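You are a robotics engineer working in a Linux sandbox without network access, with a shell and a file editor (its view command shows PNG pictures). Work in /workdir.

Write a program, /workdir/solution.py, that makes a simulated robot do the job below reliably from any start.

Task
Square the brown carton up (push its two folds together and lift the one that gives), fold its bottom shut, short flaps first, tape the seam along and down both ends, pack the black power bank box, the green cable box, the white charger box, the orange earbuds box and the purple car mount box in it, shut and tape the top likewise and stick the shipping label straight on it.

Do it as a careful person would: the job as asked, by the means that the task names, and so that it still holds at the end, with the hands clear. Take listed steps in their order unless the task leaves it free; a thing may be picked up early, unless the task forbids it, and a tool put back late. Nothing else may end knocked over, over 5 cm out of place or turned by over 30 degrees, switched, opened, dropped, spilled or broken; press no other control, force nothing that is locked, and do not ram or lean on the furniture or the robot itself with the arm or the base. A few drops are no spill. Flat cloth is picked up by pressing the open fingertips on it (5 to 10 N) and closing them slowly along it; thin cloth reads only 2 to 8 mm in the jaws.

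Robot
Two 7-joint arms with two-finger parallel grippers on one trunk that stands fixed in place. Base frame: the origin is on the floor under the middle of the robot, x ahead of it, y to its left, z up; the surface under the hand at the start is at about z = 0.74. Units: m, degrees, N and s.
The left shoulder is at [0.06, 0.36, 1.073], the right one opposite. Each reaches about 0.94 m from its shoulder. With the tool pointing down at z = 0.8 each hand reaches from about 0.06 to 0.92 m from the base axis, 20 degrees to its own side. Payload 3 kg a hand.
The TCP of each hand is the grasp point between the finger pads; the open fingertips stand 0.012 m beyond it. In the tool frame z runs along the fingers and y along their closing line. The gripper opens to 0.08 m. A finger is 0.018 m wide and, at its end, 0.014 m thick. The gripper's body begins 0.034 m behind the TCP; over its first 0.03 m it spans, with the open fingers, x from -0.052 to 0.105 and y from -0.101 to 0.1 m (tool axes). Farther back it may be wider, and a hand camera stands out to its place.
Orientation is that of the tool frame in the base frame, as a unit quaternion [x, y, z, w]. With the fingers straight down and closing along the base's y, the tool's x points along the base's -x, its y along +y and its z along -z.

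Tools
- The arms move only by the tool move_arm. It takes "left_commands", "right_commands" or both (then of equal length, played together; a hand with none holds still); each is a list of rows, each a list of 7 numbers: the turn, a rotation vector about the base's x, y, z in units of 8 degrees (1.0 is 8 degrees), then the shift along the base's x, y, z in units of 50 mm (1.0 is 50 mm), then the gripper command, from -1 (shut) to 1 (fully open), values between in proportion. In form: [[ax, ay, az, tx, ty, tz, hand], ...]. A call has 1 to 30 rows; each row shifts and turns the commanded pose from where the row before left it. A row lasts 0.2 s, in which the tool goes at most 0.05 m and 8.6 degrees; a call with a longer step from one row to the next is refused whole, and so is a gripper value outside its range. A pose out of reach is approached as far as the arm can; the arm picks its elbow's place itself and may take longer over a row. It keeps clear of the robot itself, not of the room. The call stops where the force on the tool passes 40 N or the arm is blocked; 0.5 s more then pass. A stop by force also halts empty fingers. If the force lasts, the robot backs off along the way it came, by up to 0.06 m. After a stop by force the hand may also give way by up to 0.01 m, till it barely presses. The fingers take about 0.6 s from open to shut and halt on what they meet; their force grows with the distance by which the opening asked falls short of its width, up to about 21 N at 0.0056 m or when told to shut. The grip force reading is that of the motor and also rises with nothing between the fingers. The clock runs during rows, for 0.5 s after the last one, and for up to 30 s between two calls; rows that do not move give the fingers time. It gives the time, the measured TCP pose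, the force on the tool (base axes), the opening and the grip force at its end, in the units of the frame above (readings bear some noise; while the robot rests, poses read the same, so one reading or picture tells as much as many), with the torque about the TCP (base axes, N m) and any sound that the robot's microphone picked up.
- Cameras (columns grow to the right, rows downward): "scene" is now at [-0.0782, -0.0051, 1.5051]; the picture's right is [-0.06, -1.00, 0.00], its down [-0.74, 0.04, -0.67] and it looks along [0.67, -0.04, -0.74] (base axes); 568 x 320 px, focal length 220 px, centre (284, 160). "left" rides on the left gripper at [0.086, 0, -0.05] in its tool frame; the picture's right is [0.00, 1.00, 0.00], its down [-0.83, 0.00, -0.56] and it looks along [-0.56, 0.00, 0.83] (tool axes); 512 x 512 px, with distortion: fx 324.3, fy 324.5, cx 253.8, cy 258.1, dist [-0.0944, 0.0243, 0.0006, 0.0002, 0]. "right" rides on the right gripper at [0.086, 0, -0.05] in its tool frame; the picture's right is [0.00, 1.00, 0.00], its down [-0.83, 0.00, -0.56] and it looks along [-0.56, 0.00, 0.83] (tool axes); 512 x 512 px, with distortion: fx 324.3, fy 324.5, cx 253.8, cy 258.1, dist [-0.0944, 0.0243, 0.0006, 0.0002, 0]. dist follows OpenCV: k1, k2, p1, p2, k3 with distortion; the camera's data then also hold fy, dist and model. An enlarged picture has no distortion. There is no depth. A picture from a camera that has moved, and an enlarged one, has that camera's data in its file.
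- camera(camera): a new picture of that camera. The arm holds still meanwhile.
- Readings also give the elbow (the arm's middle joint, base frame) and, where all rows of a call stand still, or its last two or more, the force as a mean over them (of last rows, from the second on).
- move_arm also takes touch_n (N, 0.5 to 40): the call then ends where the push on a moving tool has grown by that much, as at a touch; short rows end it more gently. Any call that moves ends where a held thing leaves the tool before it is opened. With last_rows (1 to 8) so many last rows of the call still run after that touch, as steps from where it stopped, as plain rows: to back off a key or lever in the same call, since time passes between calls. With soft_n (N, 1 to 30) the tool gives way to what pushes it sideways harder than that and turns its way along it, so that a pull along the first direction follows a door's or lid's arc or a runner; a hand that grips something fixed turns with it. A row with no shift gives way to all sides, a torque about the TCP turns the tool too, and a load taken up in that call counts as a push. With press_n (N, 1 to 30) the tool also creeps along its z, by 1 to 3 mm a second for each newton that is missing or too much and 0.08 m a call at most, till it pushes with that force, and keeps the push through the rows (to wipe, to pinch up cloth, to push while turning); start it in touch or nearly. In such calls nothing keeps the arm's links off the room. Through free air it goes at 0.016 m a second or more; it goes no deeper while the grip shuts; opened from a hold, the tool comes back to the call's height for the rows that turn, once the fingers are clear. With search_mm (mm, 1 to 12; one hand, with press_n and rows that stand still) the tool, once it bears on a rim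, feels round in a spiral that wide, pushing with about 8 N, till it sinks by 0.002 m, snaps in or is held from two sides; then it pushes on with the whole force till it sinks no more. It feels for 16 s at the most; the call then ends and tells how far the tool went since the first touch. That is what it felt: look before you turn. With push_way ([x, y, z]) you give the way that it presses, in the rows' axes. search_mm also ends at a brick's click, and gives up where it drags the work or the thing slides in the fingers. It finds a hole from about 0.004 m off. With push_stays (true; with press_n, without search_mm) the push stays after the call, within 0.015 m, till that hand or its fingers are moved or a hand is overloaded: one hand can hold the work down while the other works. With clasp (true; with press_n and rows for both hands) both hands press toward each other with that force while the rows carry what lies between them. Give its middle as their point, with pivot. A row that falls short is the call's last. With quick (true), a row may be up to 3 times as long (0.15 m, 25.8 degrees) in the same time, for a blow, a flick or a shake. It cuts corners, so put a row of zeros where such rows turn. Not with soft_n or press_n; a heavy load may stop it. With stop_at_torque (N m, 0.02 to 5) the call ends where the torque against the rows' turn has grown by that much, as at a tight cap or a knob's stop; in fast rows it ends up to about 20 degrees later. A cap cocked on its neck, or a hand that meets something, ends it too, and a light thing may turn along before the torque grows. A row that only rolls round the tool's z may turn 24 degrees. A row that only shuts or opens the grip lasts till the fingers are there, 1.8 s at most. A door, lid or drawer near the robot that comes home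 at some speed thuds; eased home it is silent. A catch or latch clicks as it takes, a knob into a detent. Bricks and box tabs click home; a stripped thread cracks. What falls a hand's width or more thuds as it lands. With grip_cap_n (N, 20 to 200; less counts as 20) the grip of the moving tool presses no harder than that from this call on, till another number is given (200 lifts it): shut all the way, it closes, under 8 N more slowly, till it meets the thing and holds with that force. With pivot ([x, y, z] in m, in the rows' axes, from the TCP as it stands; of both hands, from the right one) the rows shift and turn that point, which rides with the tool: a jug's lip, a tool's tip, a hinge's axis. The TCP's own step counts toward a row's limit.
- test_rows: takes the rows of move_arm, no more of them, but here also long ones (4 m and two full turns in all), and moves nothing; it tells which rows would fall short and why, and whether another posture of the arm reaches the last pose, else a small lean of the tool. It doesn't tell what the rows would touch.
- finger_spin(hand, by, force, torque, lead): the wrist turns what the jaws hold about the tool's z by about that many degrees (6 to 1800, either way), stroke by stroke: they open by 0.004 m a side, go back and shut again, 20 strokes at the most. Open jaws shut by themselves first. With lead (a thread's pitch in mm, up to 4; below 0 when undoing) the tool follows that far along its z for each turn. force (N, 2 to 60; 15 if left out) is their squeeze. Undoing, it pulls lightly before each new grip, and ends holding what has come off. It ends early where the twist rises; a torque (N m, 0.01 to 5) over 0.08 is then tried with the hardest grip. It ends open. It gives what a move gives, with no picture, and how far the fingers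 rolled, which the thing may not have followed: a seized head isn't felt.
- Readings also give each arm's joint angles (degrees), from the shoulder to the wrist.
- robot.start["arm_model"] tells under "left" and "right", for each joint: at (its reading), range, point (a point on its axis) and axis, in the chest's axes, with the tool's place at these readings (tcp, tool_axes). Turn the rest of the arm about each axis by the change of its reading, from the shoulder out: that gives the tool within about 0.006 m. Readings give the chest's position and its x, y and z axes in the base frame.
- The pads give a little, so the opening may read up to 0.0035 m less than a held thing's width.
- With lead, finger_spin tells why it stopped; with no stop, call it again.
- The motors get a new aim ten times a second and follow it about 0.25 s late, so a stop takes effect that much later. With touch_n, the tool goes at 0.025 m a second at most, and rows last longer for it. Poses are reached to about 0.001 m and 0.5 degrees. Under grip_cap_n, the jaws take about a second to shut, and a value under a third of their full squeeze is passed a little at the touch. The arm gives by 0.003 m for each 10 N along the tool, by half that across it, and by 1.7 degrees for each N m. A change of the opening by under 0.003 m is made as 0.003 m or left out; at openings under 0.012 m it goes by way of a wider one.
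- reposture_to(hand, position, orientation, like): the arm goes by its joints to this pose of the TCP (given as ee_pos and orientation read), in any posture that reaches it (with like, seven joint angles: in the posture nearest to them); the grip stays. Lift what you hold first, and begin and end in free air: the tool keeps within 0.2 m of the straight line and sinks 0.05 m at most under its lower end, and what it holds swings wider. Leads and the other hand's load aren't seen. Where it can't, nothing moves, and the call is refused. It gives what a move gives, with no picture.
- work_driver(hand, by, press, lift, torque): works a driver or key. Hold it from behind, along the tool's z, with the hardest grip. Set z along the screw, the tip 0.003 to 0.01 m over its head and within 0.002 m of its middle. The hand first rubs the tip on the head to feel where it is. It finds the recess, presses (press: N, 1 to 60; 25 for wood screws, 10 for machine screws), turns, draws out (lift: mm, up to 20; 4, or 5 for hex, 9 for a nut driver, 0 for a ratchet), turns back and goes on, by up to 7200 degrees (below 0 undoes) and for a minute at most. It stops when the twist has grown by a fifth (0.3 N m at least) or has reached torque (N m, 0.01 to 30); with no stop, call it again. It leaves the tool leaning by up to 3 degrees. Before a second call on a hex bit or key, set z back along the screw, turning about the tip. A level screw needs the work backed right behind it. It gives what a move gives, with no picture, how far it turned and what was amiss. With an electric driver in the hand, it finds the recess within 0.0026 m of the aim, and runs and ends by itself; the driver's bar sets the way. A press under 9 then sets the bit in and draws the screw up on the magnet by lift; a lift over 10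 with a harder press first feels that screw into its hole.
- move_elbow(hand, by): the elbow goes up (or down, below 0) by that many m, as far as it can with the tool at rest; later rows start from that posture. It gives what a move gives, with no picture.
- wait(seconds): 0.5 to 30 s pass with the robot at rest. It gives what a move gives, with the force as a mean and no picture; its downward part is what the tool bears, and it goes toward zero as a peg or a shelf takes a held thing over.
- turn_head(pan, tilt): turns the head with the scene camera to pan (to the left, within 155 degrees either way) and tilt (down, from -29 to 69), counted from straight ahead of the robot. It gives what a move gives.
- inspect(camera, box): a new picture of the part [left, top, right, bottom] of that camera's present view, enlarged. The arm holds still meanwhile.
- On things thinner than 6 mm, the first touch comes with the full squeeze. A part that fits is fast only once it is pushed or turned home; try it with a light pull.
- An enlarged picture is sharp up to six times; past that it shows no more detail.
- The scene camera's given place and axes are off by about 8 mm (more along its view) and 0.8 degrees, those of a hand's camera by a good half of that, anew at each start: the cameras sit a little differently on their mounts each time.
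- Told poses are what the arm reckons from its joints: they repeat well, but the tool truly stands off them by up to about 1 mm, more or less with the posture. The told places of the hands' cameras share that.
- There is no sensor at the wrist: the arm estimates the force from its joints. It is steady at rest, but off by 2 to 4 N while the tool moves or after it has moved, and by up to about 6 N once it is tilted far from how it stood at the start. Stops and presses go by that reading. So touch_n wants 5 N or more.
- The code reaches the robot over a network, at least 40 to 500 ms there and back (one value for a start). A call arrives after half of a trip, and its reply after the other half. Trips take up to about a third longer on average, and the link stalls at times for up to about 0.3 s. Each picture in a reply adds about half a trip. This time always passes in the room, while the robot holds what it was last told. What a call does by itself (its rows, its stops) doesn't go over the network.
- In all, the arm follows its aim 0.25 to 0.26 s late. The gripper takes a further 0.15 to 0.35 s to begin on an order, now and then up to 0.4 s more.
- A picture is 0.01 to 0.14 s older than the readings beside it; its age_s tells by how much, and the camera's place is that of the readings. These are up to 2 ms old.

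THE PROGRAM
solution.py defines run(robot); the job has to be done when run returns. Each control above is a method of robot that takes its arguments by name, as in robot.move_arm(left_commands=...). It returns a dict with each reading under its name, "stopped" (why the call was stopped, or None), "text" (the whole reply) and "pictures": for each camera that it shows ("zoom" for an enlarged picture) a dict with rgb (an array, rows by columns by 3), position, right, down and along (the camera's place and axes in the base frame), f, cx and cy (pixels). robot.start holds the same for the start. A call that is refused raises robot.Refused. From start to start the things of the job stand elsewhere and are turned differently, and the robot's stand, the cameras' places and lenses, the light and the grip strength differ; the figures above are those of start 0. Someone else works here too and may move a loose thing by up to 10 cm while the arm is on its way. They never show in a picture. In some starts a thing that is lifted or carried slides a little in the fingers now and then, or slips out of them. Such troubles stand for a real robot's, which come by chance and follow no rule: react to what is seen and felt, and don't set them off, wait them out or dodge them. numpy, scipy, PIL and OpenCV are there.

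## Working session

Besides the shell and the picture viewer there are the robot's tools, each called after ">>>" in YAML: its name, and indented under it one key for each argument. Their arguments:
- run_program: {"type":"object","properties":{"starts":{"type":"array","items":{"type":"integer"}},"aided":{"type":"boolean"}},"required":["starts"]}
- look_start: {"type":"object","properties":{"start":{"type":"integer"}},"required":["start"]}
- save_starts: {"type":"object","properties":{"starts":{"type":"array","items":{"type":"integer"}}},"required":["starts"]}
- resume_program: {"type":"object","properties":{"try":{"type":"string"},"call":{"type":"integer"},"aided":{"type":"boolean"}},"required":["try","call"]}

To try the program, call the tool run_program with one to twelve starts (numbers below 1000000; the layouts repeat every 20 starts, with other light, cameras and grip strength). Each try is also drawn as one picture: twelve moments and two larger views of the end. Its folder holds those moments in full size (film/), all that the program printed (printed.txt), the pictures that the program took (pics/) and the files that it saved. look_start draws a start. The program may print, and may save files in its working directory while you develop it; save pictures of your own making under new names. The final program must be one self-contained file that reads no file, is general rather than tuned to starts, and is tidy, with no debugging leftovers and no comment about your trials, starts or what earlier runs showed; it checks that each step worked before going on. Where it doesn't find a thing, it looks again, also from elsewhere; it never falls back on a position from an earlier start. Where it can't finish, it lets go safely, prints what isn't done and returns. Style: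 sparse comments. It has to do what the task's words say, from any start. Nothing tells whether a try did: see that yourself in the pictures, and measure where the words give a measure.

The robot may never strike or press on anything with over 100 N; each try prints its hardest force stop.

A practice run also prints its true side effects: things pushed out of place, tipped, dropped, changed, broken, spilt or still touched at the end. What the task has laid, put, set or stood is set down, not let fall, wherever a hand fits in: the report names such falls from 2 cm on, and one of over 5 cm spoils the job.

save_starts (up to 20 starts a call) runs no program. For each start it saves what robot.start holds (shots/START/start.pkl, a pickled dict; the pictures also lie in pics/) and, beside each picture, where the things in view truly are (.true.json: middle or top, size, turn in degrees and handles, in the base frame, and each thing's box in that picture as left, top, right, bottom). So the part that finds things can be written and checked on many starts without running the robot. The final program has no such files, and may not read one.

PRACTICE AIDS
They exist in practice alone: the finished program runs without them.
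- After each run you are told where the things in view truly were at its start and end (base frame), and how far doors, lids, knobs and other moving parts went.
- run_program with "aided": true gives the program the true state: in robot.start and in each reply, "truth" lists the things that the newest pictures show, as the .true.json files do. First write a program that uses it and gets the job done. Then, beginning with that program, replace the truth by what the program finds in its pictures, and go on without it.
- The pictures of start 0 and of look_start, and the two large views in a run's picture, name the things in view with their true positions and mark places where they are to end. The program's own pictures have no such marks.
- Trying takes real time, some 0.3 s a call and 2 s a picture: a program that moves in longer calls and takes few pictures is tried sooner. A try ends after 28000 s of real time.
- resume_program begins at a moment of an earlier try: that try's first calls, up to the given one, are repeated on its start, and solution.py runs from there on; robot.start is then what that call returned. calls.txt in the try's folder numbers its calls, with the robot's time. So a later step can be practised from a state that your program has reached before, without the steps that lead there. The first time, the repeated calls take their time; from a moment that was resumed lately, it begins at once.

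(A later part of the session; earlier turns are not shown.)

```bash
cd /workdir; sed -n 300,600p dev/p2_vision.py
```

```text
        for view in views:
            pixels = view.pixels(points).astype(np.float32)
            pixels[hidden(view.origin, points.reshape(-1, 3), view.screens).reshape(grid.shape[:2])] = np.nan
            layers.append(view.sample(np.nan_to_num(cv2.resize(pixels, None, fx=4, fy=4), nan=-9)))
        layers = np.sort(layers, 0)
        count = np.sum(~np.isnan(layers), 0)[None]
        self.log = sum(np.take_along_axis(layers, k // 2, 0)[0] for k in (count - 1, count)) / 2

    @staticmethod
    def edges(image, axis, along):
        """How plain an edge is that lies across that axis, over a stretch of along."""
        rise = np.nan_to_num(np.roll(image, 1, axis) - np.roll(image, -1, axis))[..., :3]
        rise = cv2.transform(cv2.blur(rise, np.minimum(along, 9)) ** 2, np.ones((1, 3)))
        return cv2.blur(cv2.dilate(rise / (rise + 0.1 ** 2), None), along)

    def front(self):
        """The x of the plainest edge that runs from side to side."""
        rise = norm(np.nan_to_num(self.log[:, 4:] - self.log[:, :-4]), axis=-1)
        return self.corner[0] + self.CELL * (2 + np.argmax(np.percentile(rise, 35, axis=0)))

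    def find(self, size, yaws, colour, keep=3):
        """The likeliest poses of a rectangle, by its edges and its colour."""
        (w, l), whole, found = np.rint(np.array(size[:2]) / self.CELL).astype(int), np.array(self.log.shape[1::-1]), []
        image = np.dstack([self.log, np.nan_to_num(likeness(self.log, colour))])
        for yaw in yaws:
            R = turn(Z, yaw)[:2, :2]
            box = np.ceil(abs(R.T) @ whole).astype(int)
            M = np.c_[R, whole / 2 - R @ box / 2]
            turned = cv2.warpAffine(image, M, box, flags=cv2.INTER_LINEAR | cv2.WARP_INVERSE_MAP, borderValue=(np.nan,) * 3 + (0,))
            inside, around = (cv2.boxFilter(turned[..., 3], -1, (l + k, w + k), normalize=False) for k in (0, 8))
            score = 4 * (inside / (l * w) - (around - inside) / (8 * (l + w + 8)))
            for axis, along, half in ((1, (1, w), l // 2), (0, (l, 1), w // 2)):
                side = self.edges(turned, axis, along)
                score += np.roll(side, half, axis) + np.roll(side, -half, axis)
            for _ in range(keep):
                _, best, _, spot = cv2.minMaxLoc(score)
                found.append((best, flat(*(M @ [*spot, 1] * self.CELL + self.corner), self.z, yaw)))
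                cv2.circle(score, spot, 6, 0, -1)
        kept = []
        for _, T in sorted(found, key=lambda f: -f[0]):
            if len(kept) < keep and not any(close(T, other, 0.015, 20) for other in kept):
                kept.append(T)
        return kept


def tones(log):
    r, g, b = np.moveaxis(log, -1, 0)
    return np.stack([g, r - g, b - g], -1)


def likeness(log, colour):
    """How near log colours are to a colour, from 0 to 1."""
    middle, spread = np.array(COLOURS[colour], np.float32)
    return np.exp(-0.5 * np.sum(((tones(log) - middle) / spread) ** 2, -1))


def arm_model(arm, joints, T, gap):
    """Rough shapes of an arm that may hide things."""
    points = arm.chain(joints)[1]
    limbs = [disc(pose(p, aim(q - p, [0.3, 0.5, 0.8])), 0, 0, 0.062, (-0.05, round(norm(q - p), 2) + 0.05))
             for p, q in ((points[1], points[3]), (points[3], points[5]))]
    fingers = [block(T @ pose(s * gap / 2 * Y, turn(Z, 90 - 90 * s)), (-0.011, 0.011), (0, wide), z)
               for s in SIDES for wide, z in ((0.017, (-0.012, 0.013)), (0.028, (-0.04, -0.012)))]
    return limbs + fingers + [block(T, (-0.033, 0.028), (-0.103, 0.103), (-0.11, -0.034)), disc(T, 0, 0, 0.055, (-0.3, -0.11))]


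def tape_edges(view, K, x, z):
    """The contrast of two edges a tape's width apart, across the seam's line at x, z."""
    middle = np.array([x, 0, z])
    if hidden(view.origin, at(K, [middle]), view.screens + [slab(K, (2 * SIDE, 2 * END - 0.004, 0.1))])[0]:
        return 0
    points = middle + np.linspace(-0.005, 0.005, 7)[:, None, None] * (X if z > 0 else Z) + np.linspace(-0.05, 0.05, 51)[:, None] * Y
    row = view.sample(view.pixels(at(K, points))).mean(0)
    step = np.nan_to_num(norm(row[4:] + row[3:-1] - row[1:-3] - row[:-4], axis=1)) / 2
    return max(np.minimum(step[:-k], step[k:]).max() for k in (23, 24, 25))


class Thing:
    """Something on the table: a coloured rectangle at some height gives guesses, its model the exact place."""
    SPANS = (0.012, 0.008, 4)

    def __init__(self, name, colour, size, z, least, model=None, offsets=(pose(),), yaws=range(-42, 43, 3)):
        self.name, self.colour, self.size, self.z, self.least = name, colour, size, z, least
        self.model, self.offsets, self.yaws = model or (lambda T: [slab(T, size)]), offsets, yaws
        self.place = None

    def near(self, views, T, rings=1, **options):
        p, score = search(views, lambda p: self.model(moved(T, p)), np.zeros(3), self.SPANS, rings, **options)
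        return moved(T, p), score

    def within(self, views, xs, ys, rings=0):
        guesses = Plan(views, self.z, xs, ys).find(self.size, self.yaws, self.colour)
        return max((self.near(views, T @ offset, rings) for T in guesses for offset in self.offsets), key=lambda f: f[1])

    def take(self, place, score):
        if score < self.least:
            raise Stuck(f'the {self.name} is not in sight')
        self.place = place
        return place


class Box(Thing):
    def __init__(self, name, mat):
        size, self.mat = BOXES[name], mat
        super().__init__(name, name.split()[0], size, mat.z + size[2], 0.85, partial(box_model, size=size),
                         (pose(), flat(0, 0, 0, 180)), range(-90, 90, 6))

    def near(self, views, T, rings=1):
        on_mat = (abs(at(inv(self.mat.place), T[:3, 3])[:2]) < np.divide(self.mat.size[1::-1], 2)).all()
        T = flat(*T[:2, 3], (self.mat.z if on_mat else TABLE) + self.size[2], yaw_of(T))
        return super().near(views, T, rings, merit=lambda solids: standing_out(views, solids[0]))

    def within(self, views, xs, ys, rings=1):
        return super().within(views, xs, ys, rings)


class Eyes(Rig):
    """Knows where things are. K is the carton's frame: at the middle of its upper rim, x along the seam."""
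    # x, y, z, yaw and pitch of the left hand; the right one mirrors them
    LOOKOUTS = ((0.38, 0.45, 1.15, 0, 0), (0.58, 0.33, 1.07, 170, 15), (0.55, 0.3, 1.05, 90, 25),
                (0.5, 0.3, 1.05, 45, -15), (0.52, 0.3, 1.05, 0, 25), (0.38, 0.2, 1.15, 0, 0))

    def __init__(self, robot):
        super().__init__(robot)
        self.head, self.fix = View('scene', robot.start['pictures']['scene']), dict.fromkeys(CAMERAS, np.zeros(6))
        self.mat = Thing('mat', 'blue', (0.23, 0.33, 0.008), TABLE + 0.008, 0.5)
        self.blank = Thing('flat carton', 'brown', (0.37, 0.253), TABLE + 0.009, 0.37, blank_model, [pose([0, 0.075, -0.009])])
        self.gun = Thing('tape gun', 'red', (0.022, 0.13), TABLE + 0.045, 0.55, gun_model,
                         [flat(0, 0, 0, yaw) @ pose([0.088, 0.0165, -0.016]) for yaw in (0, 180)], range(-90, 90, 5))
        self.label = Thing('label', 'white', (0.076, 0.114, 0), TABLE + 0.0755, 0.6)
        self.boxes = [Box(name, self.mat) for name in BOXES]

    def look(self, *hands, centre=None, half=0.17):
        """Views from those hands, and from the head round a centre."""
        pictures = [(h, self.call('camera', camera=h)['pictures'][h]) for h in hands]
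        if centre is not None:
            reach = half * self.head.f / norm(centre - self.head.origin) * self.head.size / self.head.size[1]
            middle = np.clip(self.head.pixels(np.array(centre)), 20, self.head.size - 20)
            box = np.clip([middle - reach, middle + reach], 0, self.head.size).astype(int).ravel().tolist()
            pictures.append(('scene', self.call('inspect', camera='scene', box=box)['pictures']['zoom']))
        arms = [s for h in HANDS for s in arm_model(self.arms[h], self.joints(h), self.tcp(h), self.gap(h))]
        return [View(camera, picture, self.fix[camera], arms) for camera, picture in pictures]

    def tour(self, hands, lookouts, up=0):
        views = []
        for x, y, z, yaw, pitch in lookouts:
            self.go(**{h: pose([x, s * y, z + up], turn(Z, -s * yaw) @ turn(Y, pitch) @ DOWN) for h, s in zip(HANDS, SIDES) if h in hands})
            views += self.look(*hands)
        return views

    def survey(self):
        views = []
        for up in (0, 0.06):
            views += self.tour(HANDS, self.LOOKOUTS[:1], up)
            for centre in ([0.6, 0.25, 0.76], [0.6, -0.25, 0.76], [0.85, 0.05, 0.85]):
                views += self.look(centre=centre, half=0.2 + up)
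            views += self.tour(HANDS, self.LOOKOUTS[1:], up)
            try:
                return self.take_stock(views)
            except Stuck:
                if up:
                    raise

    def take_stock(self, views):
        self.fix = calibrate(views)
        M = self.mat.take(*self.mat.within(views, (0.2, 1), (0, 0.75)))
        x, y = M[:2, 3]
        self.edge = Plan(views, TABLE, (x - 0.33, x - 0.14), (-0.45, 0.5)).front() - 0.002
        xs = self.edge - 0.08, self.edge + 0.45
        self.bound = at(M, [self.edge + 0.12 - x, -self.mat.size[0] / 2, 0])[1]
        self.lane = np.clip(0, self.bound - 0.27, self.bound - 0.21)
        self.blank.take(*self.blank.within(views, xs, (y - 0.7, y - 0.03)))
        G = self.gun.take(*self.gun.within(views, xs, (-0.75, y - 0.3)))
        self.label.take(*self.label.within(views, xs, (-0.8, G[1, 3] + 0.05)))
        for box in self.boxes:
            box.take(*box.within(views[::2], (x - 0.22, x + 0.22), (y - 0.17, y + 0.17)))

    def see(self, thing, *hands, half=None):
        """Looks for a thing where it was; if it is not plainly there, round about."""
        x, y, z = thing.place[:3, 3]
        views = self.look(*hands, centre=half and [x, y, z], half=half)
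        found = thing.near(views, thing.place)
        if found[1] < 1.2 * thing.least or not close(found[0], thing.place, 0.01, 6):
            views += self.look(centre=[x, y, z], half=0.25)
            reach = 0.13 + max(thing.size)
            found = max(thing.near(views, found[0]), thing.within(views, (x - reach, x + reach), (y - reach, y + reach)), key=lambda f: f[1])
        return thing.take(*found)

    def seek(self, thing, h):
        """Looks for a thing from several places, all over that hand's side of the table."""
        views = self.tour([h], self.LOOKOUTS[:1]) + self.look(centre=thing.place[:3, 3], half=0.3)
        views += self.tour([h], self.LOOKOUTS[2:5], 0.03)
        ys = (-0.3, 0.75) if h == 'left' else (-0.8, 0.3)
        return thing.take(*thing.within(views, (self.edge - 0.08, self.edge + 0.5), ys))

    def is_still_there(self, thing, h):
        T, views = thing.place, self.look(h, centre=thing.place[:3, 3])
        p, share = fit(views, lambda p: thing.model(moved(T, p)), np.zeros(3), (0.008, 0.006, 4))
        return share > 0.48 and close(moved(T, p), T, 0.007, 6)

    def see_tube(self):
        """The opened carton lies on a short wall and leans; self.tube is its middle once it is pushed upright."""
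        def model(p):
            R = turn(X, p[3]) @ np.column_stack([Z, Y, -X])
            return carton_model(moved(T, p) @ pose([-0.0505, -0.007 - 0.1115 * sind(p[3]), 0.1115 * (cosd(p[3]) - 1)], R), p[3], [0] * 4, 0)

        T, views = self.tube, self.look(*HANDS, centre=self.tube[:3, 3])
        for rings in (1, 4):
            p, share = search(views, model, np.array([0, 0, 0, -18]), (0.015, 0.015, 4, 10), rings)
            if share > 0.48:
                self.tube = moved(T, p)
                return
        raise Stuck('the carton has not opened to a tube')

    def see_carton(self, hands=HANDS):
        def model(p):
            return carton_model(moved(K, p), p[3], p[4:], 0 if K[2, 3] > TABLE + 0.14 else 90)

        K, spans = self.K, (0.02, 0.02, 6, 3, 12, 12, 12, 12)
        views = self.look(*hands, centre=K[:3, 3])
        for rings in (1, 4):
            p, share = search(views, model, np.r_[0, 0, 0, 0, self.flaps], spans, rings)
            # a flap may stand quite otherwise than it should
            for k, angle in product(range(4, 8), (-35, -10, 15, 40, 65, 90)):
                if abs(angle - p[k]) > 15:
                    other, better = fit(views, model, np.where(np.arange(8) == k, angle, p), np.r_[np.divide(spans[:4], 8), spans[4:]], (1, 0))
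                    if better > share + 0.025:
                        p, share = other, better
            if share > 0.53 and norm(p[:2]) < 0.025:
                break
            views += self.look(centre=K[:3, 3], half=0.25) if rings == 1 else []
        if share < 0.43:
            raise Stuck('the carton is not in sight')
        self.K, self.flaps = moved(K, p), list(p[4:])
        return views

    def in_hand(self, droop=None):
        """The TCP in the gun's frame."""
        return pose(self.held, turn(Y, -(self.droop if droop is None else droop)) @ DOWN)

    def see_held_gun(self):
        def model(p):
            return gun_model(T @ inv(pose([p[1], p[4] - 0.0165, p[2]], turn(Z, -p[3]) @ turn(Y, -p[0]) @ DOWN)))

        T, (u, _, w) = self.tcp('right'), self.held
        views = self.look('right', centre=(T @ inv(self.in_hand()))[:3, 3], half=0.22)
        fits = [fit(views, model, [droop, u + du, w, 0, 0], (8, 0.008, 0.005, 0.7, 0.002))
                for droop in (self.droop, -15, 0, 12, 24) for du in (0, -0.01)]
        p, share = max(fits, key=lambda f: f[1])
        if share < 0.45 or not self.holds('right', 0.022):
            raise Stuck('the tape gun does not sit in the hand')
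        self.held, self.droop = np.array([p[1], -0.0165, p[2]]), p[0]

    def sees_inside(self, box, views):
        """Whether the carton's mouth shows enough of a box's colour."""
        x, y = np.meshgrid(np.arange(-0.1, 0.1, 0.0025), np.arange(-0.06, 0.07, 0.0025))
        points = at(self.K, np.dstack([x, y, np.full_like(x, -0.05)]))
        areas = [np.sum(likeness(view.sample(view.pixels(points)), box.colour) > 0.3) * 0.0025 ** 2 for view in views]
        return max(areas) > 0.18 * box.size[0] * box.size[1]

    def is_taped(self):
        views = self.see_carton()
        self.go(self.K @ pose([0.095, 0.12, 0.08], aim(-Z, X + 0.7 * Y)), over=self.K[2, 3] + 0.16)
        views += self.look('left')
        self.park('left')
        stations = [(x, 0.003) for x in np.linspace(-0.1, 0.1, 9)] + list(product((-END, END), (-0.015, -0.033)))
        return all(max(tape_edges(view, self.K, x, z) for view in views) > 0.075 for x, z in stations)

    def see_held_label(self, S):
        """How the label hangs off the place S that it is meant for."""
        def model(p):
            return label_model(S @ flat(p[0], p[1], p[4], p[2]) @ pose(R=turn(X, p[5])), p[3])

        views = self.look('left', centre=S[:3, 3], half=0.12)
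        p, share = max((search(views, model, np.array([0, 0, yaw, 21, 0.044, -16.5]), (0.005, 0.005, 5, 4, 0.002, 2))
                        for yaw in (0, -10, 10)), key=lambda f: f[1])
        if share < 0.55:
            raise Stuck('the label is not in the hand')
        return flat(p[0], p[1], 0, p[2]) if share > 0.78 else pose()
```

```bash
cd /workdir; cat dev/aided.py dev/data.py tmp/fake.py tmp/a.py dev/lg dev/sheet.py; cat old/v090/solution* 2>/dev/null | head -30; ls old/v090
```

```text
"""Dev only: logging, checkpoints, and perception replaced by the truth."""
import pickle, sys, traceback, time
from p3_job import *
from vis0 import project
from PIL import Image

class Logged:
    spy = False
    def __init__(self, robot):
        self.calls, self.truth, self.events = 0, {}, []
        self.file = open('log.txt', 'a')
        if 'arm_model' not in robot.start:
            s0 = pickle.load(open('/workdir/shots/0/start.pkl', 'rb'))
            for k in ('arm_model', 'chest position', 'chest axes'): robot.start.setdefault(k, s0[k])
        self.note(robot.start)
        super().__init__(robot)

    def log(self, *a, loud=False):
        print(*a, file=self.file, flush=True)
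        if loud: print(*a)

    def event(self, text):
        self.events.append(text); self.log('   !!', text)

    def note(self, r):
        for t in r.get('truth') or []:
            self.truth[t['name']] = dict(t, call=self.calls)

    def call(self, name, **kw):
        self.calls += 1
        try:
            r = super().call(name, **kw)
        except Stuck:
            self.calls -= 1; raise
        self.note(r)
        if name == 'reposture_to': self.log(f'#{self.calls} repose', kw['hand'], np.round(kw['like']).astype(int).tolist(), np.round(self.joints(kw['hand'])).astype(int).tolist(), r['stopped'])
        extra = {k: str(v)[:150] for k, v in r.items() if not k.startswith(('left_', 'right_', 'chest', 'head', 'left joints', 'right joints', 'stopped in', 'stops so')) and k not in ('time', 'text', 'pictures', 'truth', 'heard', 'camera', 'zoom') and v}
        if extra: self.log('   extra', extra)
        if r.get('heard') and not set(r['heard'].replace(',', ' ').split()) <= {'rip', 'snap'}: self.event(f"#{self.calls} heard {r['heard']}")
        return r

    def move(self, left=None, right=None, **kw):
        ways = {h: w[-1] if isinstance(w, list) else w for h, w in zip(HANDS, (left, right)) if w is not None}
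        for h in kw.get('grip') or {}: ways.setdefault(h, self.cmd[h])
        idle = dict(self.idle)
        try:
            super().move(left, right, **kw)
        finally:
            f = sys._getframe(1)
            while f.f_code.co_name in ('pairs', 'one', 'go', 'grip', 'track', 'move'): f = f.f_back
            o = f"#{self.calls} t{self.now['time']:.0f} {f.f_code.co_name}:{f.f_lineno}"
            for h, goal in ways.items():
                T = self.tcp(h); e = np.round((T - goal)[:3, 3] * 1000).astype(int)
                F = np.array(self.now[h + '_contact_force']) - idle[h]
                o += f" | {h[0]} {np.round(T[:3, 3], 3).tolist()} e{e.tolist()} {apart(T, goal)[1]:.0f}d F{np.round(F, 1).tolist()} g{self.gap(h) * 1000:.1f}"
                if kw.get('free') or sys.exc_info()[0]: o += ' q' + str(np.round(self.joints(h)).astype(int).tolist())
            self.log(o.replace(', ', ','), self.heard.strip())

    def track(self, *marks, **kw):
        heard = super().track(*marks, **kw)
        o = f"      mark {np.round(self.mark, 4).tolist()} M{self.now['right_moment'][1]} tw{self.twist():.1f} {heard}"
        if self.spy:
            self.shot('right'); G, g = self.true_gun()
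            o += f" true {np.round(at(inv(self.K) @ G, ROLLER), 4).tolist()} tw{np.degrees(np.arcsin(g[0, 1])):.1f} dr{np.degrees(np.arcsin(g[0, 2])):.1f} u{g[0, 3]:.4f}"
        self.log(o)
        return heard

    def true_gun(self):
        t = self.truth['red tape gun']; T = self.tcp('right')
        c, h = np.array(t['centre']), np.array(t['handles'][0]); v = T[:3, 1]
        u = unit(c - h - 0.0164 * v)
        for _ in range(3):
            v = unit(v - u * (u @ v)); u = unit(c - h - 0.0164 * v)
        v = unit(v - u * (u @ v))
        G = pose(c, np.column_stack([u, v, np.cross(u, v)]))
        return G, inv(G) @ T

    def shot(self, cam, name=None, box=None):
        r = self.call('camera', camera=cam) if box is None else self.call('inspect', camera=cam, box=[int(b) for b in box])
        p = list(r['pictures'].values())[0]
        if name: Image.fromarray(p['rgb']).save(name + '.png')
        return p

    def peek(self, name, centre, half=0.25):
        if 'scene0' not in self.__dict__: self.scene0 = {k: v for k, v in self.robot.start['pictures']['scene'].items() if k != 'rgb'}
        cam = self.scene0
        c = project(cam, centre); s = half * cam['f'] / norm(centre - cam['position'])
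        return self.shot('scene', name, [max(0, c[0] - s * 1.775), max(0, c[1] - s), min(568, c[0] + s * 1.775), min(320, c[1] + s)])

    def lookpose(self, cam, target, down):
        cam = np.array(cam, float); a = unit(np.array(target) - cam)
        dn = unit(np.array(down, float) - a * (np.dot(down, a))); r = np.cross(dn, a)
        R = Rotation.from_matrix(np.array([r, dn, a]).T @ np.array([[0, 1, 0], [-.827, 0, -.562], [-.562, 0, .827]])).as_matrix()
        return pose(cam - R @ [0.086, 0, -0.05], R)

    def views(self, name):
        K = self.K
        self.peek(name + '_near', at(K, [-0.03, 0, -0.03]), 0.14)
        self.go(K @ pose([0.095, 0.12, 0.08], aim(-Z, unit([1, 0.7, 0]))), over=K[2, 3] + 0.16)
        p = self.shot('left'); c = project(p, at(K, [0.1, 0, -0.02]))
        self.shot('left', name + '_far', [c[0] - 110, c[1] - 110, c[0] + 110, c[1] + 110])

    def carton(self):
        o = ''
        for n, t in self.truth.items():
            if n.startswith('brown') and t['call'] > self.calls - 3:
                s = ''.join(w[0] for w in n.split()[2:]) if 'back' not in n else 'B' + ''.join(w[0] for w in n.split()[3:])
                o += f" {s}={t['now']:.0f}" if 'now' in t else f" [{s} {t.get('centre', t.get('top'))} y{t.get('yaw')} t{t.get('tilt')}]"
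        self.log('   carton', o)

    def save(self, name):
        pickle.dump({k: v for k, v in self.__dict__.items() if k not in ('robot', 'arms', 'file')}, open(f'ck_{name}.pkl', 'wb'))
        self.log(f'== checkpoint {name} call {self.calls}')

    def load_state(self, run, name):
        self.__dict__.update(pickle.load(open(f'/workdir/runs/{run}/ck_{name}.pkl', 'rb')))

    def chain(self, first=0, last=99):
        for k, step in list(enumerate(self.steps()))[first:last + 1]:
            self.stage = k
            self.save(f's{k}')
            self.log('=====', k, step.__name__, time.strftime('%H:%M:%S'))
            try:
                step()
            except Exception as e:
                self.log('' if isinstance(e, Stuck) else traceback.format_exc()[-700:])
                self.log('FAILED', k, step.__name__, repr(e)[:200], self.events, loud=True); return False
        self.save(f's{k + 1}')
        self.log('DONE', self.events, loud=True)
        return True


class Aided(Logged, Job):
    noise = 0.0008
    def jitter(self, T):
        r = np.random.default_rng(self.calls).normal(size=3) * self.noise
        return T @ flat(r[0], r[1], 0, r[2] * 400)

    def record(self, tag, cams=('scene', 'left', 'right'), centre=None, half=0.17, **more):
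        pics, first = [], self.calls
        for cam in cams:
            p = dict(self.peek(None, self.K[:3, 3] if centre is None else centre, half) if cam == 'scene' else self.shot(cam))
            p['cam'], p['tcp'] = cam, np.eye(4) if cam == 'scene' else self.tcp(cam)
            pics.append(p)
        state = dict(tag=tag, stage=self.stage, pics=pics, truth={n: t for n, t in self.truth.items() if t['call'] > first}, tcp={h: self.tcp(h) for h in HANDS},
                     joints={h: self.joints(h) for h in HANDS}, gap={h: self.gap(h) for h in HANDS}, **more)
        pickle.dump(state, open(f'rec_{first:03d}_{tag}.pkl', 'wb'))
        return state['truth']

    def moved(self, name, old, new, limit=0.012):
        d, a = apart(old, new)
        if d > limit or a > 6: self.event(f'{self.stage}: {name} moved {d:.3f} {a:.0f}')

    def true_box(self, name):
        t = self.truth[name]
        return flat(*t['centre'][:2], t['foot_top_z'][1], t['yaw'] + 90)

    def survey(self):
        def view(s, x, y, z, yaw, pitch): return pose([x, s * y, z], turn(Z, -s * yaw) @ turn(Y, pitch) @ DOWN)
        self.pairs(view, (0.38, 0.45, 1.15, 0, 0), free=True); self.record('survey', HANDS)
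        for c in ([0.6, 0.25, 0.76], [0.6, -0.25, 0.76], [0.85, 0.05, 0.85]):
            self.record('survey', ['scene'], np.array(c), 0.2)
        for v in [(0.58, 0.33, 1.07, 170, 15), (0.55, 0.3, 1.05, 90, 25), (0.5, 0.3, 1.05, 45, -15), (0.52, 0.3, 1.05, 0, 25), (0.38, 0.2, 1.15, 0, 0)]:
            self.go(view(1, *v), view(-1, *v)); self.record('survey', HANDS)
        t = self.truth
        self.edge = 0.28 + 0.05 * round((t['black power bank box']['centre'][0] - 0.39) / 0.05)
        self.side = 0.05 * round((t['black power bank box']['centre'][1] - 0.25) / 0.05)
        self.G = self.gun_home = flat(*t['red tape gun']['centre'], t['red tape gun']['yaw'])
        self.blank = flat(*t['brown carton']['centre'][:2], TABLE, t['brown carton']['yaw'] + 90)
        self.boxes = {n: self.true_box(n) for n in BOXES}
        self.label = flat(*t['shipping label']['centre'], t['shipping label']['yaw'] + 90)
        self.lane = np.clip(0, self.side - 0.08, self.side - 0.02)
        self.log('edge', self.edge, 'side', self.side, loud=True)

    def see_blank(self):
        self.record('blank', centre=self.blank[:3, 3], half=0.22, guess=self.blank); t = self.truth['brown carton']
        old, self.blank = self.blank, self.jitter(flat(*t['centre'][:2], TABLE, t['yaw'] + 90))
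        self.moved('blank', old, self.blank)

    def see_tube(self, guess):
        self.record('tube', centre=guess[:3, 3], guess=guess); self.carton()
        self.tube = guess
        if abs(self.truth['brown carton']['tilt'] - 68) > 10: raise Stuck('tube not open')

    def see_carton(self, cams=('scene', 'left', 'right')):
        seen = self.record('carton', cams, guess=self.K, flaps=list(self.flaps)); self.carton()
        old, z = self.K, self.K[2, 3]
        if 'brown carton inside' in seen:
            t = seen['brown carton inside']
            self.K = flat(*t['top'][:2], z, (t['yaw'] + 90) % 180 - 90)
        elif 'brown carton' in seen:
            t = seen['brown carton']; F = flat(*t['centre'][:2], z, (t['yaw'] + 90) % 180 - 90)
            self.K = F @ pose([0, -0.076 * np.sign((inv(old) @ F)[1, 3]), 0])
        for n, f in seen.items():
            if n.endswith('flap'):
                c = at(inv(self.K), f.get('centre', f.get('top')))
                if ('bottom' in n) == (z > 0.88):
                    self.flaps[(0 if c[1] > 0 else 1) if 'back' in n or 'front' in n else (2 if c[0] < 0 else 3)] = f['now']
        self.log('   flaps', self.flaps, 'moved', np.round((inv(old) @ self.K)[:2, 3], 4), round(yaw_of(self.K) - yaw_of(old), 1))
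        self.moved('carton', old, self.K, 0.02)
        self.K = self.jitter(self.K)

    def see_gun(self):
        self.record('gun', ['scene', 'right'], self.G[:3, 3], guess=self.G); t = self.truth['red tape gun']
        old, self.G = self.G, self.jitter(flat(*t['centre'], t['yaw'])); self.moved('gun', old, self.G)
        self.log('   gun', t['centre'], t['yaw'], t['tilt'])

    def see_held_gun(self):
        self.record('heldgun', ['scene', 'right'], at(self.tcp('right') @ inv(self.in_hand()), [0, 0, 0]), 0.19, held=self.held, droop=self.droop)
        G, g = self.true_gun()
        self.held, self.droop = g[:3, 3], np.degrees(np.arcsin(g[0, 2]))
        self.log('   held', np.round(self.held, 4), round(self.droop, 1))

    def see_box(self, name):
        self.record('box', ['left'], name=name, guess=self.boxes[name])
        old, self.boxes[name] = self.boxes[name], self.jitter(self.true_box(name)); self.moved(name, old, self.boxes[name])

    def see_held_box(self, name):
        self.record('heldbox', ['left'], name=name)
        self.log('   in hand', np.round(at(inv(self.tcp('left')), self.truth[name]['centre']), 3), self.truth[name]['tilt'])

    def see_packed(self, name):
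        self.see_carton(('scene', 'left')); t = self.truth[name]
        self.log('   packed', name, np.round(at(inv(self.K), t['centre']) + 0.095 * Z, 3).tolist(), round(t['yaw'] - yaw_of(self.K)), t['tilt'])

    def see_label(self):
        self.record('label', ['scene', 'right'], self.label[:3, 3], 0.12, guess=self.label); t = self.truth['shipping label']
        old, self.label = self.label, self.jitter(flat(*t['centre'], t['yaw'] + 90)); self.moved('label', old, self.label)

    def see_held_label(self, S):
        self.record('heldlabel', ['scene', 'left'], half=0.12, S=S); t = self.truth['shipping label']
        off = inv(S) @ flat(*t['centre'], t['yaw'] + 90); self.log('   label off', np.round(off[:3, 3], 3), yaw_of(off), t['tilt'])
        return flat(*off[:2, 3], 0, yaw_of(off))

    def see_stuck_label(self, S):
        self.record('stucklabel', ['scene', 'left'], half=0.12, S=S); t = self.truth['shipping label']
        self.log('   label', np.round(at(inv(self.K), t['centre']), 3), round(t['yaw'] + 90 - yaw_of(self.K), 1), t['tilt'], loud=True)
import sys,pickle,glob,os,time; sys.path.insert(0,'/workdir/dev')
from p2_vision import *
from sheet import sheet,lab
np.set_printoptions(precision=4,suppress=True,linewidth=200)
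RUNS=sorted(d for d in glob.glob('/workdir/runs/0[89]*_start*')+glob.glob('/workdir/runs/1*_start*') if len(glob.glob(d+'/rec_*survey.pkl'))>=8)
def recs(run,tag): return [dict(pickle.load(open(f,'rb')),file=f) for f in sorted(glob.glob(f'{run}/rec_*_{tag}.pkl'))]
def fix_of(run):
    f=run+'/fix.pkl'
    if not os.path.exists(f): pickle.dump(calibrate([View(p['cam'],p) for r in recs(run,'survey') for p in r['pics']]),open(f,'wb'))
    return pickle.load(open(f,'rb'))
_s0=pickle.load(open('/workdir/shots/0/start.pkl','rb'))
ARMS={h:Arm(_s0['arm_model'][h],pose(_s0['chest position'],np.array(_s0['chest axes']).T)) for h in HANDS}
def views_of(r,fix):
    scr=[s for h in HANDS for s in arm_model(ARMS[h],r['joints'][h],r['tcp'][h],r['gap'][h])]
    return [View(p['cam'],p,fix[p['cam']],scr) for p in r['pics']]
def draw(v,solids,col=(0,255,0),im=None,up=2,screens=()):
    im=cv2.resize(v.rgb,None,fx=up,fy=up,interpolation=cv2.INTER_CUBIC) if im is None else im
    e=pieces_of(solids); ok=~hidden(v.origin,e.mean(1),solids+v.screens+list(screens)); px=v.pixels(e[ok])
    for a,b in px[v.shows(px,-50).all(1)]:
        a,b=a+.15*(b-a),b+.15*(a-b)
        cv2.line(im,tuple((((a+.5)*up-.5)*16).astype(int)),tuple((((b+.5)*up-.5)*16).astype(int)),col,1,cv2.LINE_AA,4)
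    return im
def err(A,B):
    D=inv(B)@A; return np.r_[D[:2,3]*1000,yaw_of(D)].round(1)
def show(log): return np.clip(np.exp(np.nan_to_num(log))-12,0,255).astype(np.uint8)
def survey_of(run):
    fix=fix_of(run); R=recs(run,'survey'); t={}
    for r in R: t.update(r['truth'])
    return [v for r in R for v in views_of(r,fix)],t
def tag(run): return run[-11:].split('/')[-1].replace('_start','.')
def true_carton(r):
    seen,old=r['truth'],r['guess']; z=old[2,3]; flaps=[np.nan]*4; K=None; shear=np.nan
    if 'brown carton inside' in seen:
        t=seen['brown carton inside']; K=flat(*t['top'][:2],z,(t['yaw']+90)%180-90)
    elif 'brown carton' in seen:
        t=seen['brown carton']; F=flat(*t['centre'][:2],z,(t['yaw']+90)%180-90); K=F@pose([0,-0.076*np.sign((inv(old)@F)[1,3]),0])
    if K is None: return None,flaps
    for n,f in seen.items():
        if n.endswith('flap'):
            c=at(inv(K),f.get('centre',f.get('top')))
            if ('bottom' in n)==(z>0.88): flaps[(0 if c[1]>0 else 1) if 'back' in n or 'front' in n else (2 if c[0]<0 else 3)]=f['now']
    return K,flaps
import sys; sys.path.insert(0,'/workdir/dev')
from data import *
import data
class Fake(Eyes):
    def __init__(self,run):
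        class R: start=data._s0
        super().__init__(R); self.fix=fix_of(run); self.V=[]
    def look(self,*hands,centre=None,half=.17): return [v for v in self.V if v.camera in hands or (v.camera=='scene' and centre is not None)]
    def use(self,r): self.V=views_of(r,self.fix); self.r=r
    def tcp(self,h): return self.r['tcp'][h] if 'r' in self.__dict__ else super().tcp(h)
    def holds(self,*a): return True
from fake import *
from collections import defaultdict
def tb(t): return flat(*t['centre'][:2],t['foot_top_z'][1],t['yaw']+90)
S=defaultdict(list)
for run in sorted(glob.glob('/workdir/runs/090*'))[int(sys.argv[1])::2]:
    e=Fake(run); V,t=survey_of(run); t0=time.time(); e.take_stock(V); o=[tag(run),round(time.time()-t0),round(e.edge,3),round(e.bound,3)]
    o+=[int(1000*apart(b.place,tb(t[b.name]))[0]) for b in e.boxes]
    for r in recs(run,'tube'): e.use(r); e.tube=r['guess']; e.see_tube(); o+=[err(e.tube,r['guess'])]
    for r in recs(run,'carton'):
        e.use(r); e.K,e.flaps=r['guess'],list(r['flaps']); K,fl=true_carton(r); t0=time.time()
        views=e.see_carton(); d=np.nan_to_num(np.array(e.flaps)-fl)
        if np.abs(d).max()>6 or np.abs(err(e.K,K)).max()>4.5: o+=[f"\n   st{r['stage']}",err(e.K,K),d.round()]
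        S['t'].append(time.time()-t0)
        if 14<=r['stage']<=18: S['inside'].append([e.sees_inside(b,views[:1]) for b in e.boxes[r['stage']-14:][:2]]+[False][:r['stage']==18])
        if r['stage'] in (4,5,13,19,21,11):
            for k in range(4):
                if not np.isnan(fl[k]) and (k<2 or r['stage'] in (4,13,19)):
                    e.K,e.flaps=r['guess'],list(r['flaps']); e.flaps[k]=fl[k]+(45 if fl[k]<45 else -45); e.see_carton(); S['wrongflap',r['stage']].append(abs(e.flaps[k]-fl[k])<8)
    print(*o)
print(np.mean(S['t']),np.mean(S['inside'],0),{k:(sum(v),len(v)) for k,v in S.items() if k[0]=='wrongflap'})
#!/bin/bash
# lg run first last [grep]
sed -n "/^===== $2 /,/^===== $(( $3 + 1 )) /p" /workdir/runs/$1/log.txt | grep -v '^== check' | grep -E "${4:-.}" | cut -c1-${W:-230}
import sys,pickle,glob,cv2,numpy as np
def sheet(ims,out,cols,h=220):
    rows=[];ims=[cv2.resize(i,(int(i.shape[1]*h/i.shape[0]),h),interpolation=cv2.INTER_AREA) for i in ims]
    for k in range(0,len(ims),cols): rows.append(np.hstack(ims[k:k+cols]))
    w=max(r.shape[1] for r in rows)
    cv2.imwrite(out,np.vstack([np.pad(r,((0,2),(0,w-r.shape[1]),(0,0))) for r in rows])[...,::-1])
def lab(im,t):
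    im=im.copy(); s=im.shape[0]/330; cv2.putText(im,t,(4,int(22*s)),0,0.7*s,(255,255,0),max(1,int(2*s))); return im
if __name__=='__main__':
    ims=[]
    for f in sys.argv[4:]:
        r=pickle.load(open(f,'rb'))
        for p in r['pics']: ims.append(lab(p['rgb'],f"{r['stage']} {r['tag']} {p['cam'][0]}"))
    sheet(ims,sys.argv[1],int(sys.argv[2]),int(sys.argv[3]))
aided.py
p1_core.py
p2_vision.py
p3_job.py
```

```bash
cd /workdir; cat solution.py; ls runs | tail -26; ls runs/090_start21 | head -20; W=200 dev/lg 090_start21 6 11 | head -90
```

```text
import sys; sys.path.insert(0,'/workdir/dev')
from aided import *

class T(Aided):
    def carry(self, goal):
        way = self.swing('right', goal, 0)[1:-1]
        gun = pieces_of(gun_model(inv(self.in_hand()))).reshape(-1, 3)
        hand = pieces_of([block(np.eye(4), (-0.05, 0.03), (-0.103, 0.103), (-0.11, -0.034))]).reshape(-1, 3)
        way = [shifted(T, Z * max(0, TABLE + 0.03 - at(T, gun)[:, 2].min(), TABLE + 0.09 - at(T, hand)[:, 2].min())) for T in way]
        self.move(right=way, free=True)

    def cycle(self, cap):
        def grasp(roll, w=0):
            return self.G @ pose(self.held + w * Z, turn(X, roll) @ self.in_hand()[:3, :3])
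        self.held, self.droop = np.array([-0.033, -0.0165, 0.0]), -9
        self.go(right=shifted(grasp(-10), 0.1 * Z), over=0.9, grip=dict(right=0.055))
        self.see_gun()
        room = min(norm((at(self.feeder, [x, 0.06, 0]) - at(grasp(0), [x2, y, 0]))[:2]) for x in np.linspace(-.06, .06, 13) for x2 in (-.03, .03) for y in (-.101, -.09))
        self.log('room', room, loud=False)
        if self.first:
            self.move(right=[shifted(grasp(-10), 0.08 * Z), grasp(-10, 0.006)], speed=0.1)
            self.move(grip=dict(right=0), rest=3, grip_cap_n=22)
            self.G = self.G @ pose(0.025 * Y)
            self.move(right=grasp(-10, 0.006), speed=0.05, rest=1)
            self.grip(right=0.05, rest=1)
            self.move(right=shifted(grasp(-10), 0.1 * Z), free=True)
            self.see_gun(); self.first = False
            self.home = self.G
        self.move(right=[shifted(grasp(0), 0.06 * Z), grasp(0)], speed=0.1, rest=1)
        self.move(grip=dict(right=0), rest=5, grip_cap_n=cap)
        self.log('   force', self.now['right_grasp_force'])
        self.move(right=shifted(grasp(0), 0.05 * Z), speed=0.06)
        spot = flat(np.clip(self.G[0, 3], 0.52, 0.6), self.G[1, 3] - 0.02, TABLE, -45)
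        def stand(z, droop):
            return self.gun(0, 0, -10, frame=spot @ pose(z * Z, turn(X, -22)), droop=droop)
        self.carry(stand(0.05, 0))
        self.see_held_gun(); o = [round(self.droop)]
        if self.droop > -5:
            self.move(right=stand(0.032, self.droop), speed=0.1, free=True)
            self.bear('right', stand(0.018, self.droop), -Z, 8)
            pressed = self.cmd['right'] @ inv(stand(0, self.droop))
            self.move(right=pressed @ stand(0, -8), spin=25, rest=2)
            self.move(right=stand(0.06, -8), speed=0.06, free=True)
            self.droop = -9
            self.see_held_gun()
        self.K = flat(min(self.edge + 0.12, 0.585), self.lane, 0.843 if self.n % 2 else 0.917, -10)
        far = self.gun(END + 0.03, -0.05, 45)
        self.carry(self.local(far, -0.14 * Y))
        self.move(right=far, speed=0.12, free=True)
        self.see_held_gun(); o += [round(self.droop), np.round(self.held * 1000).astype(int).tolist()]
        self.move(right=self.local(far, -0.14 * Y))
        spot = self.home @ self.in_hand(0)
        self.carry(shifted(spot, 0.06 * Z))
        self.move(right=spot, speed=0.04, rest=3)
        self.grip(right=0.05, rest=3)
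        self.move(right=shifted(spot, 0.12 * Z), speed=0.1, free=True)
        self.G = self.home
        self.see_gun()
        return o

def run(robot):
    b = T(robot); b.stage = 0; t = b.truth
    b.park('left'); b.record('x', ['scene'], np.array([.6, -.2, .76]), .5)
    b.edge = 0.28 + 0.05 * round((t['red tape gun']['centre'][0] - 0.48) / 0.05)
    b.side = 0.05 * round((t['red tape gun']['centre'][1] + 0.328) / 0.05)
    b.lane = np.clip(0, b.side - 0.08, b.side - 0.02)
    b.G = flat(*t['red tape gun']['centre'], t['red tape gun']['yaw']); b.first = True
    b.feeder = flat(*t['shipping label']['centre'], t['shipping label']['yaw'] + 90) @ pose(0.03 * X)
    out = []
    for b.n in range(6):
        b.log('===== ', b.n)
        try:
            out.append(b.cycle(200))
        except Stuck as e:
            out.append(f'#{b.calls} ' + str(e)[:70])
            try:
                b.grip(right=0.055); b.park('right'); b.record('dropped', ['scene', 'right'], np.array([.6, -.2, .76]), .3)
            except Stuck as e: out.append(str(e)[:50]); break
            g = t['red tape gun']; out.append((g['centre'], g['yaw'], g['tilt']))
            if g['tilt'] > 10: break
            b.G = flat(*g['centre'], g['yaw'])
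    print(b.now['right_grasp_force'], str(out).replace(' ', ''), b.events)
088_start38
089_start29
090_start21
090_start22
090_start25
090_start26
090_start27
090_start30
090_start31
090_start32
090_start43
090_start44
090_start55
090_start57
091_start25
091_start27
091_start43
091_start44
091_start57
091_start61
091_start62
091_start66
091_start69
091_start73
091_start74
091_start76
calls.txt
ck_s0.pkl
ck_s1.pkl
ck_s10.pkl
ck_s11.pkl
ck_s12.pkl
ck_s13.pkl
ck_s14.pkl
ck_s15.pkl
ck_s16.pkl
ck_s17.pkl
ck_s18.pkl
ck_s19.pkl
ck_s2.pkl
ck_s20.pkl
ck_s21.pkl
ck_s22.pkl
ck_s23.pkl
ck_s24.pkl
ck_s25.pkl
===== 6 take_gun 19:46:02
#84 t165 park:223 | r [0.42,-0.38,1.13] e[1,0,0] 0d F[-0.1,1.0,-0.3] g0.0 q[-25,-38,18,144,12,73,-14] 
#85 t169 take_gun:178 | r [0.5,-0.356,0.875] e[-1,1,0] 0d F[0.9,0.7,2.7] g54.7 q[-30,7,32,143,-22,42,12] 
   gun [0.53, -0.335, 0.769] 10.0 0
#88 t172 take_gun:180 | r [0.501,-0.358,0.775] e[0,-1,0] 0d F[-2.6,-0.8,-1.0] g54.7 
#89 t176 take_gun:181 | r [0.501,-0.357,0.776] e[0,0,1] 0d F[-2.4,0.1,1.0] g24.1 
#90 t179 take_gun:182 | r [0.501,-0.358,0.876] e[0,-1,0] 0d F[-1.5,0.4,-8.5] g22.1 
#91 t180 take_gun:185 | r [0.501,-0.358,1.015] e[0,-1,0] 0d F[-0.7,-0.9,-7.5] g22.1 
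#92 t187 take_gun:191 | r [0.576,-0.315,0.986] e[0,-1,-1] 0d F[-0.3,-2.5,-5.0] g22.1 q[-37,-2,31,146,110,50,27] 
   held [-0.0331 -0.0158  0.0067] 4.0
#95 t190 take_gun:197 | r [0.576,-0.314,0.94] e[1,1,0] 0d F[-0.7,0.0,-0.1] g22.1 q[-35,5,31,144,112,45,21] 
#96 t191 bear:233 | r [0.576,-0.315,0.925] e[0,0,0] 0d F[1.3,-0.5,0.2] g22.1 
#97 t193 bear:239 | r [0.576,-0.315,0.923] e[0,0,0] 0d F[-0.3,-0.2,0.6] g22.1 
#98 t194 bear:239 | r [0.576,-0.315,0.923] e[0,0,2] 1d F[1.0,0.3,7.5] g22.1 
#99 t196 take_gun:200 | r [0.576,-0.315,0.921] e[0,0,1] 1d F[1.3,1.8,5.9] g22.1 
#100 t198 take_gun:201 | r [0.575,-0.316,0.968] e[-1,-1,0] 0d F[1.2,0.6,-2.6] g22.1 q[-43,4,34,146,113,59,18] 
   held [-0.0328 -0.0154  0.0069] -10.8
#103 t201 take_gun:204 | r [0.576,-0.315,1.144] e[0,0,0] 0d F[0.5,1.1,0.1] g22.1 
#104 t204 take_gun:205 | r [0.7,-0.066,1.126] e[1,1,0] 0d F[-0.7,-2.3,1.2] g22.1 q[-26,28,43,108,103,65,56] 
   held [-0.0343 -0.0155  0.007 ] -10.1
===== 7 tape_far_end 19:48:41
#107 t208 tape_far_end:225 | r [0.747,-0.076,0.959] e[-1,0,0] 0d F[-0.3,0.5,1.6] g22.1 q[-20,50,37,97,98,61,75] 
#108 t210 tape_far_end:228 | r [0.734,-0.074,0.959] e[2,-1,1] 1d F[5.8,-0.7,-1.5] g22.1 
      mark [0.1138, -0.058, 90.0, 45.0, 2.0, 0.0] M-0.99 tw0.0  
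#109 t212 tape_far_end:228 | r [0.734,-0.074,0.959] e[2,-1,0] 1d F[6.3,-0.3,-0.3] g22.1 
      mark [0.1138, -0.058, 90.0, 45.0, 3.0, 0.0] M-1.08 tw0.0  
#110 t213 tape_far_end:228 | r [0.734,-0.074,0.959] e[2,-1,0] 1d F[6.3,1.8,-2.9] g22.4 
      mark [0.1138, -0.058, 90.0, 45.0, 4.0, 0.0] M-1.2 tw1.0  
#111 t215 tape_far_end:228 | r [0.735,-0.075,0.959] e[2,-2,0] 1d F[6.1,-0.6,-2.3] g22.8 
      mark [0.1138, -0.058, 90.0, 45.0, 5.0, 0.0] M-1.02 tw2.3  
#112 t217 tape_far_end:231 | r [0.734,-0.074,0.976] e[2,-1,0] 1d F[4.3,-0.9,-4.6] g23.1 rip
      mark [0.1138, -0.04, 90.0, 45.0, 6.5, 0.0] M-1.23 tw3.2 rip 
#113 t220 tape_far_end:232 | r [0.723,-0.071,1.031] e[0,0,0] 0d F[1.7,2.3,-2.3] g22.4 rip
      mark [0.1138, 0.0025, 90.0, 40.0, 9.0, 0.0] M-0.7 tw1.0 rip 
#114 t225 tape_far_end:233 | r [0.673,-0.061,1.088] e[0,1,0] 0d F[1.3,0.3,-1.2] g22.1 
      mark [0.1068, 0.0025, 0.0, 25.0, 0.0, 0.014] M-0.57 tw0.0  
===== 8 tape_first_stretch 19:49:47
   held [-0.0354 -0.0159  0.0071] -10.7
#117 t228 tape_first_stretch:239 | r [0.674,-0.062,1.074] e[1,0,1] 1d F[-0.5,0.0,9.9] g22.1 
      mark [0.1068, 0.0025, 0.0, 25.0, 0.0, -0.002] M-0.02 tw0.0  
#118 t230 tape_first_stretch:240 | r [0.656,-0.058,1.075] e[0,0,1] 1d F[1.8,0.3,7.3] g22.4 rip
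      mark [0.0888, 0.0025, 0.0, 25.0, -2.0, -0.001] M0.08 tw1.0 rip 
#119 t233 tape_first_stretch:241 | r [0.591,-0.045,1.082] e[1,0,1] 1d F[1.2,0.5,6.9] g22.4 rip, rip
      mark [0.03, 0.0025, 0.0, 22.0, -3.5, 0.0] M-0.11 tw1.0 rip, rip 
#120 t235 tape_first_stretch:242 | r [0.591,-0.046,1.095] e[0,0,-1] 1d F[-2.3,0.1,-0.6] g22.1 
      mark [0.036, 0.0025, 0.0, 20.0, 0.0, 0.012] M-0.55 tw0.0  
===== 9 make_room 19:50:25
#121 t237 make_room:250 | l [0.397,-0.0,0.941] e[0,0,-2] 0d F[0.8,0.4,1.8] g20.1 
#122 t239 make_room:251 | l [0.397,-0.0,0.941] e[0,0,-2] 0d F[0.6,0.3,1.8] g59.8 q[21,2,26,138,-2,41,37] 
#123 t241 bear:233 | l [0.397,-0.001,0.931] e[0,0,2] 0d F[0.0,-0.2,3.1] g59.8 
#124 t242 bear:239 | l [0.398,-0.001,0.931] e[0,0,5] 0d F[-2.1,1.4,10.2] g59.8 
#125 t247 make_room:255 | l [0.534,0.069,0.931] e[0,-1,5] 0d F[-3.5,-1.9,8.4] g59.8 | r [0.734,0.063,1.095] e[0,0,0] 1d F[-0.9,-0.2,-0.4] g22.1 
#126 t248 make_room:257 | l [0.535,0.201,0.967] e[0,1,1] 0d F[-0.2,-0.6,-0.8] g59.8 
#127 t254 make_room:258 | l [0.575,0.206,0.974] e[0,1,1] 0d F[0.2,0.4,-0.8] g70.0 q[-1,4,12,130,34,45,-103] 
   carton  [ [0.604, 0.148, 0.866] y180.0 t90] [i [0.604, 0.071, 0.911] y180.0 tNone] Bw=92 lbf=90 ftf=2 lw=88 rw=88 rbf=90 Bbf=90 fbf=90
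   flaps [90.2, 90.2, 89.9, 89.9] moved [-0.001  0.001] 0.0
#131 t258 make_room:260 | l [0.605,0.137,0.948] e[0,0,0] 0d F[-0.6,0.4,0.9] g70.0 q[4,14,15,123,32,41,-97] 
#132 t259 bear:233 | l [0.604,0.137,0.934] e[0,0,1] 0d F[1.8,-1.5,3.2] g70.0 
#133 t261 bear:239 | l [0.604,0.137,0.934] e[0,0,4] 0d F[-0.9,-1.0,10.2] g70.0 
#134 t262 bear:239 | l [0.604,0.137,0.934] e[0,0,5] 0d F[-1.8,-0.9,12.7] g70.0 
   held [-0.0351 -0.016   0.0067] -10.5
===== 10 tape_near_end 19:51:50
#137 t266 tape_near_end:266 | r [0.752,0.065,1.083] e[0,0,3] 1d F[2.2,0.5,10.4] g22.1 rip
      mark [0.05, 0.0025, 0.0, 22.0, -2.5, 0.0] M-0.02 tw0.0 rip 
#138 t271 tape_near_end:267 | r [0.614,0.065,1.076] e[-1,0,1] 1d F[2.3,0.3,7.9] g22.8 rip, rip, rip
      mark [-0.095, 0.0025, 0.0, 25.0, -4.0, 0.0] M0.0 tw2.3 rip, rip, rip 
#139 t276 tape_near_end:268 | r [0.488,0.064,1.098] e[-2,-1,-1] 1d F[-2.7,0.6,2.7] g23.5 rip
      mark [-0.1138, 0.0025, -90.0, -8.0, -6.3, 0.0] M0.18 tw4.5 rip 
#140 t281 tape_near_end:269 | r [0.397,0.064,1.064] e[-2,-2,-1] 1d F[-2.5,0.6,2.4] g24.1 rip
      mark [-0.1138, -0.012, -90.0, -38.0, -7.7, 0.0] M-0.07 tw6.5 rip 
#141 t286 tape_near_end:270 | r [0.331,0.065,0.987] e[-2,-1,-1] 1d F[-3.5,-0.3,3.5] g24.5 rip
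      mark [-0.1138, -0.032, -90.0, -66.0, -9.7, 0.0] M0.11 tw7.7 rip 
#142 t288 tape_near_end:271 | r [0.338,0.065,0.969] e[-3,-2,-2] 2d F[-6.6,1.0,3.4] g24.8 rip
      mark [-0.1138, -0.06, -90.0, -62.0, -12.0, 0.0] M0.33 tw8.7 rip 
#143 t290 tape_near_end:273 | r [0.36,0.064,0.992] e[-3,-2,-1] 2d F[-5.2,0.6,1.2] g25.2 
      mark [-0.1138, -0.06, -90.0, -52.0, -12.0, 0.0] M0.27 tw10.0  
#144 t293 tape_near_end:273 | r [0.372,0.065,1.002] e[-2,-1,-1] 2d F[-5.4,-0.3,0.7] g25.2 
      mark [-0.1138, -0.06, -90.0, -47.0, -12.0, 0.0] M0.42 tw10.0  
#145 t294 tape_near_end:273 | r [0.383,0.064,1.008] e[-3,-2,-1] 1d F[-6.3,2.0,1.2] g25.2 
      mark [-0.1138, -0.06, -90.0, -43.0, -12.0, 0.0] M0.31 tw10.0  
#146 t296 tape_near_end:273 | r [0.393,0.065,1.015] e[-3,-1,-1] 2d F[-6.4,1.1,2.9] g25.2 snap
      mark [-0.1138, -0.06, -90.0, -39.0, -12.0, 0.0] M0.39 tw10.0 snap 
#147 t299 tape_near_end:275 | r [0.38,0.064,1.121] e[-1,-1,-1] 0d F[-0.1,-1.4,0.3] g24.5 q[-24,-14,57,147,122,88,0] 
#148 t301 tape_near_end:276 | l [0.604,0.236,1.054] e[-1,0,1] 0d F[1.0,-0.8,-0.5] g70.0 q[-3,2,10,121,29,58,-100] 
===== 11 return_gun 19:53:36
#149 t303 return_gun:281 | r [0.479,-0.086,1.151] e[0,0,0] 0d F[-0.1,1.9,0.8] g24.1 
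#150 t309 return_gun:282 | r [0.499,-0.336,0.896] e[1,1,0] 0d F[0.4,2.9,1.4] g21.8 q[-50,-1,54,151,2,27,-9] 
#151 t310 return_gun:283 | r [0.498,-0.337,0.846] e[0,0,0] 0d F[0.4,0.9,-1.1] g22.1 
#152 t313 return_gun:284 | r [0.499,-0.337,0.777] e[1,0,1] 0d F[0.1,-0.7,6.4] g22.1 
#153 t317 return_gun:285 | r [0.498,-0.338,0.777] e[0,-1,1] 1d F[0.6,0.3,4.6] g50.0 
```

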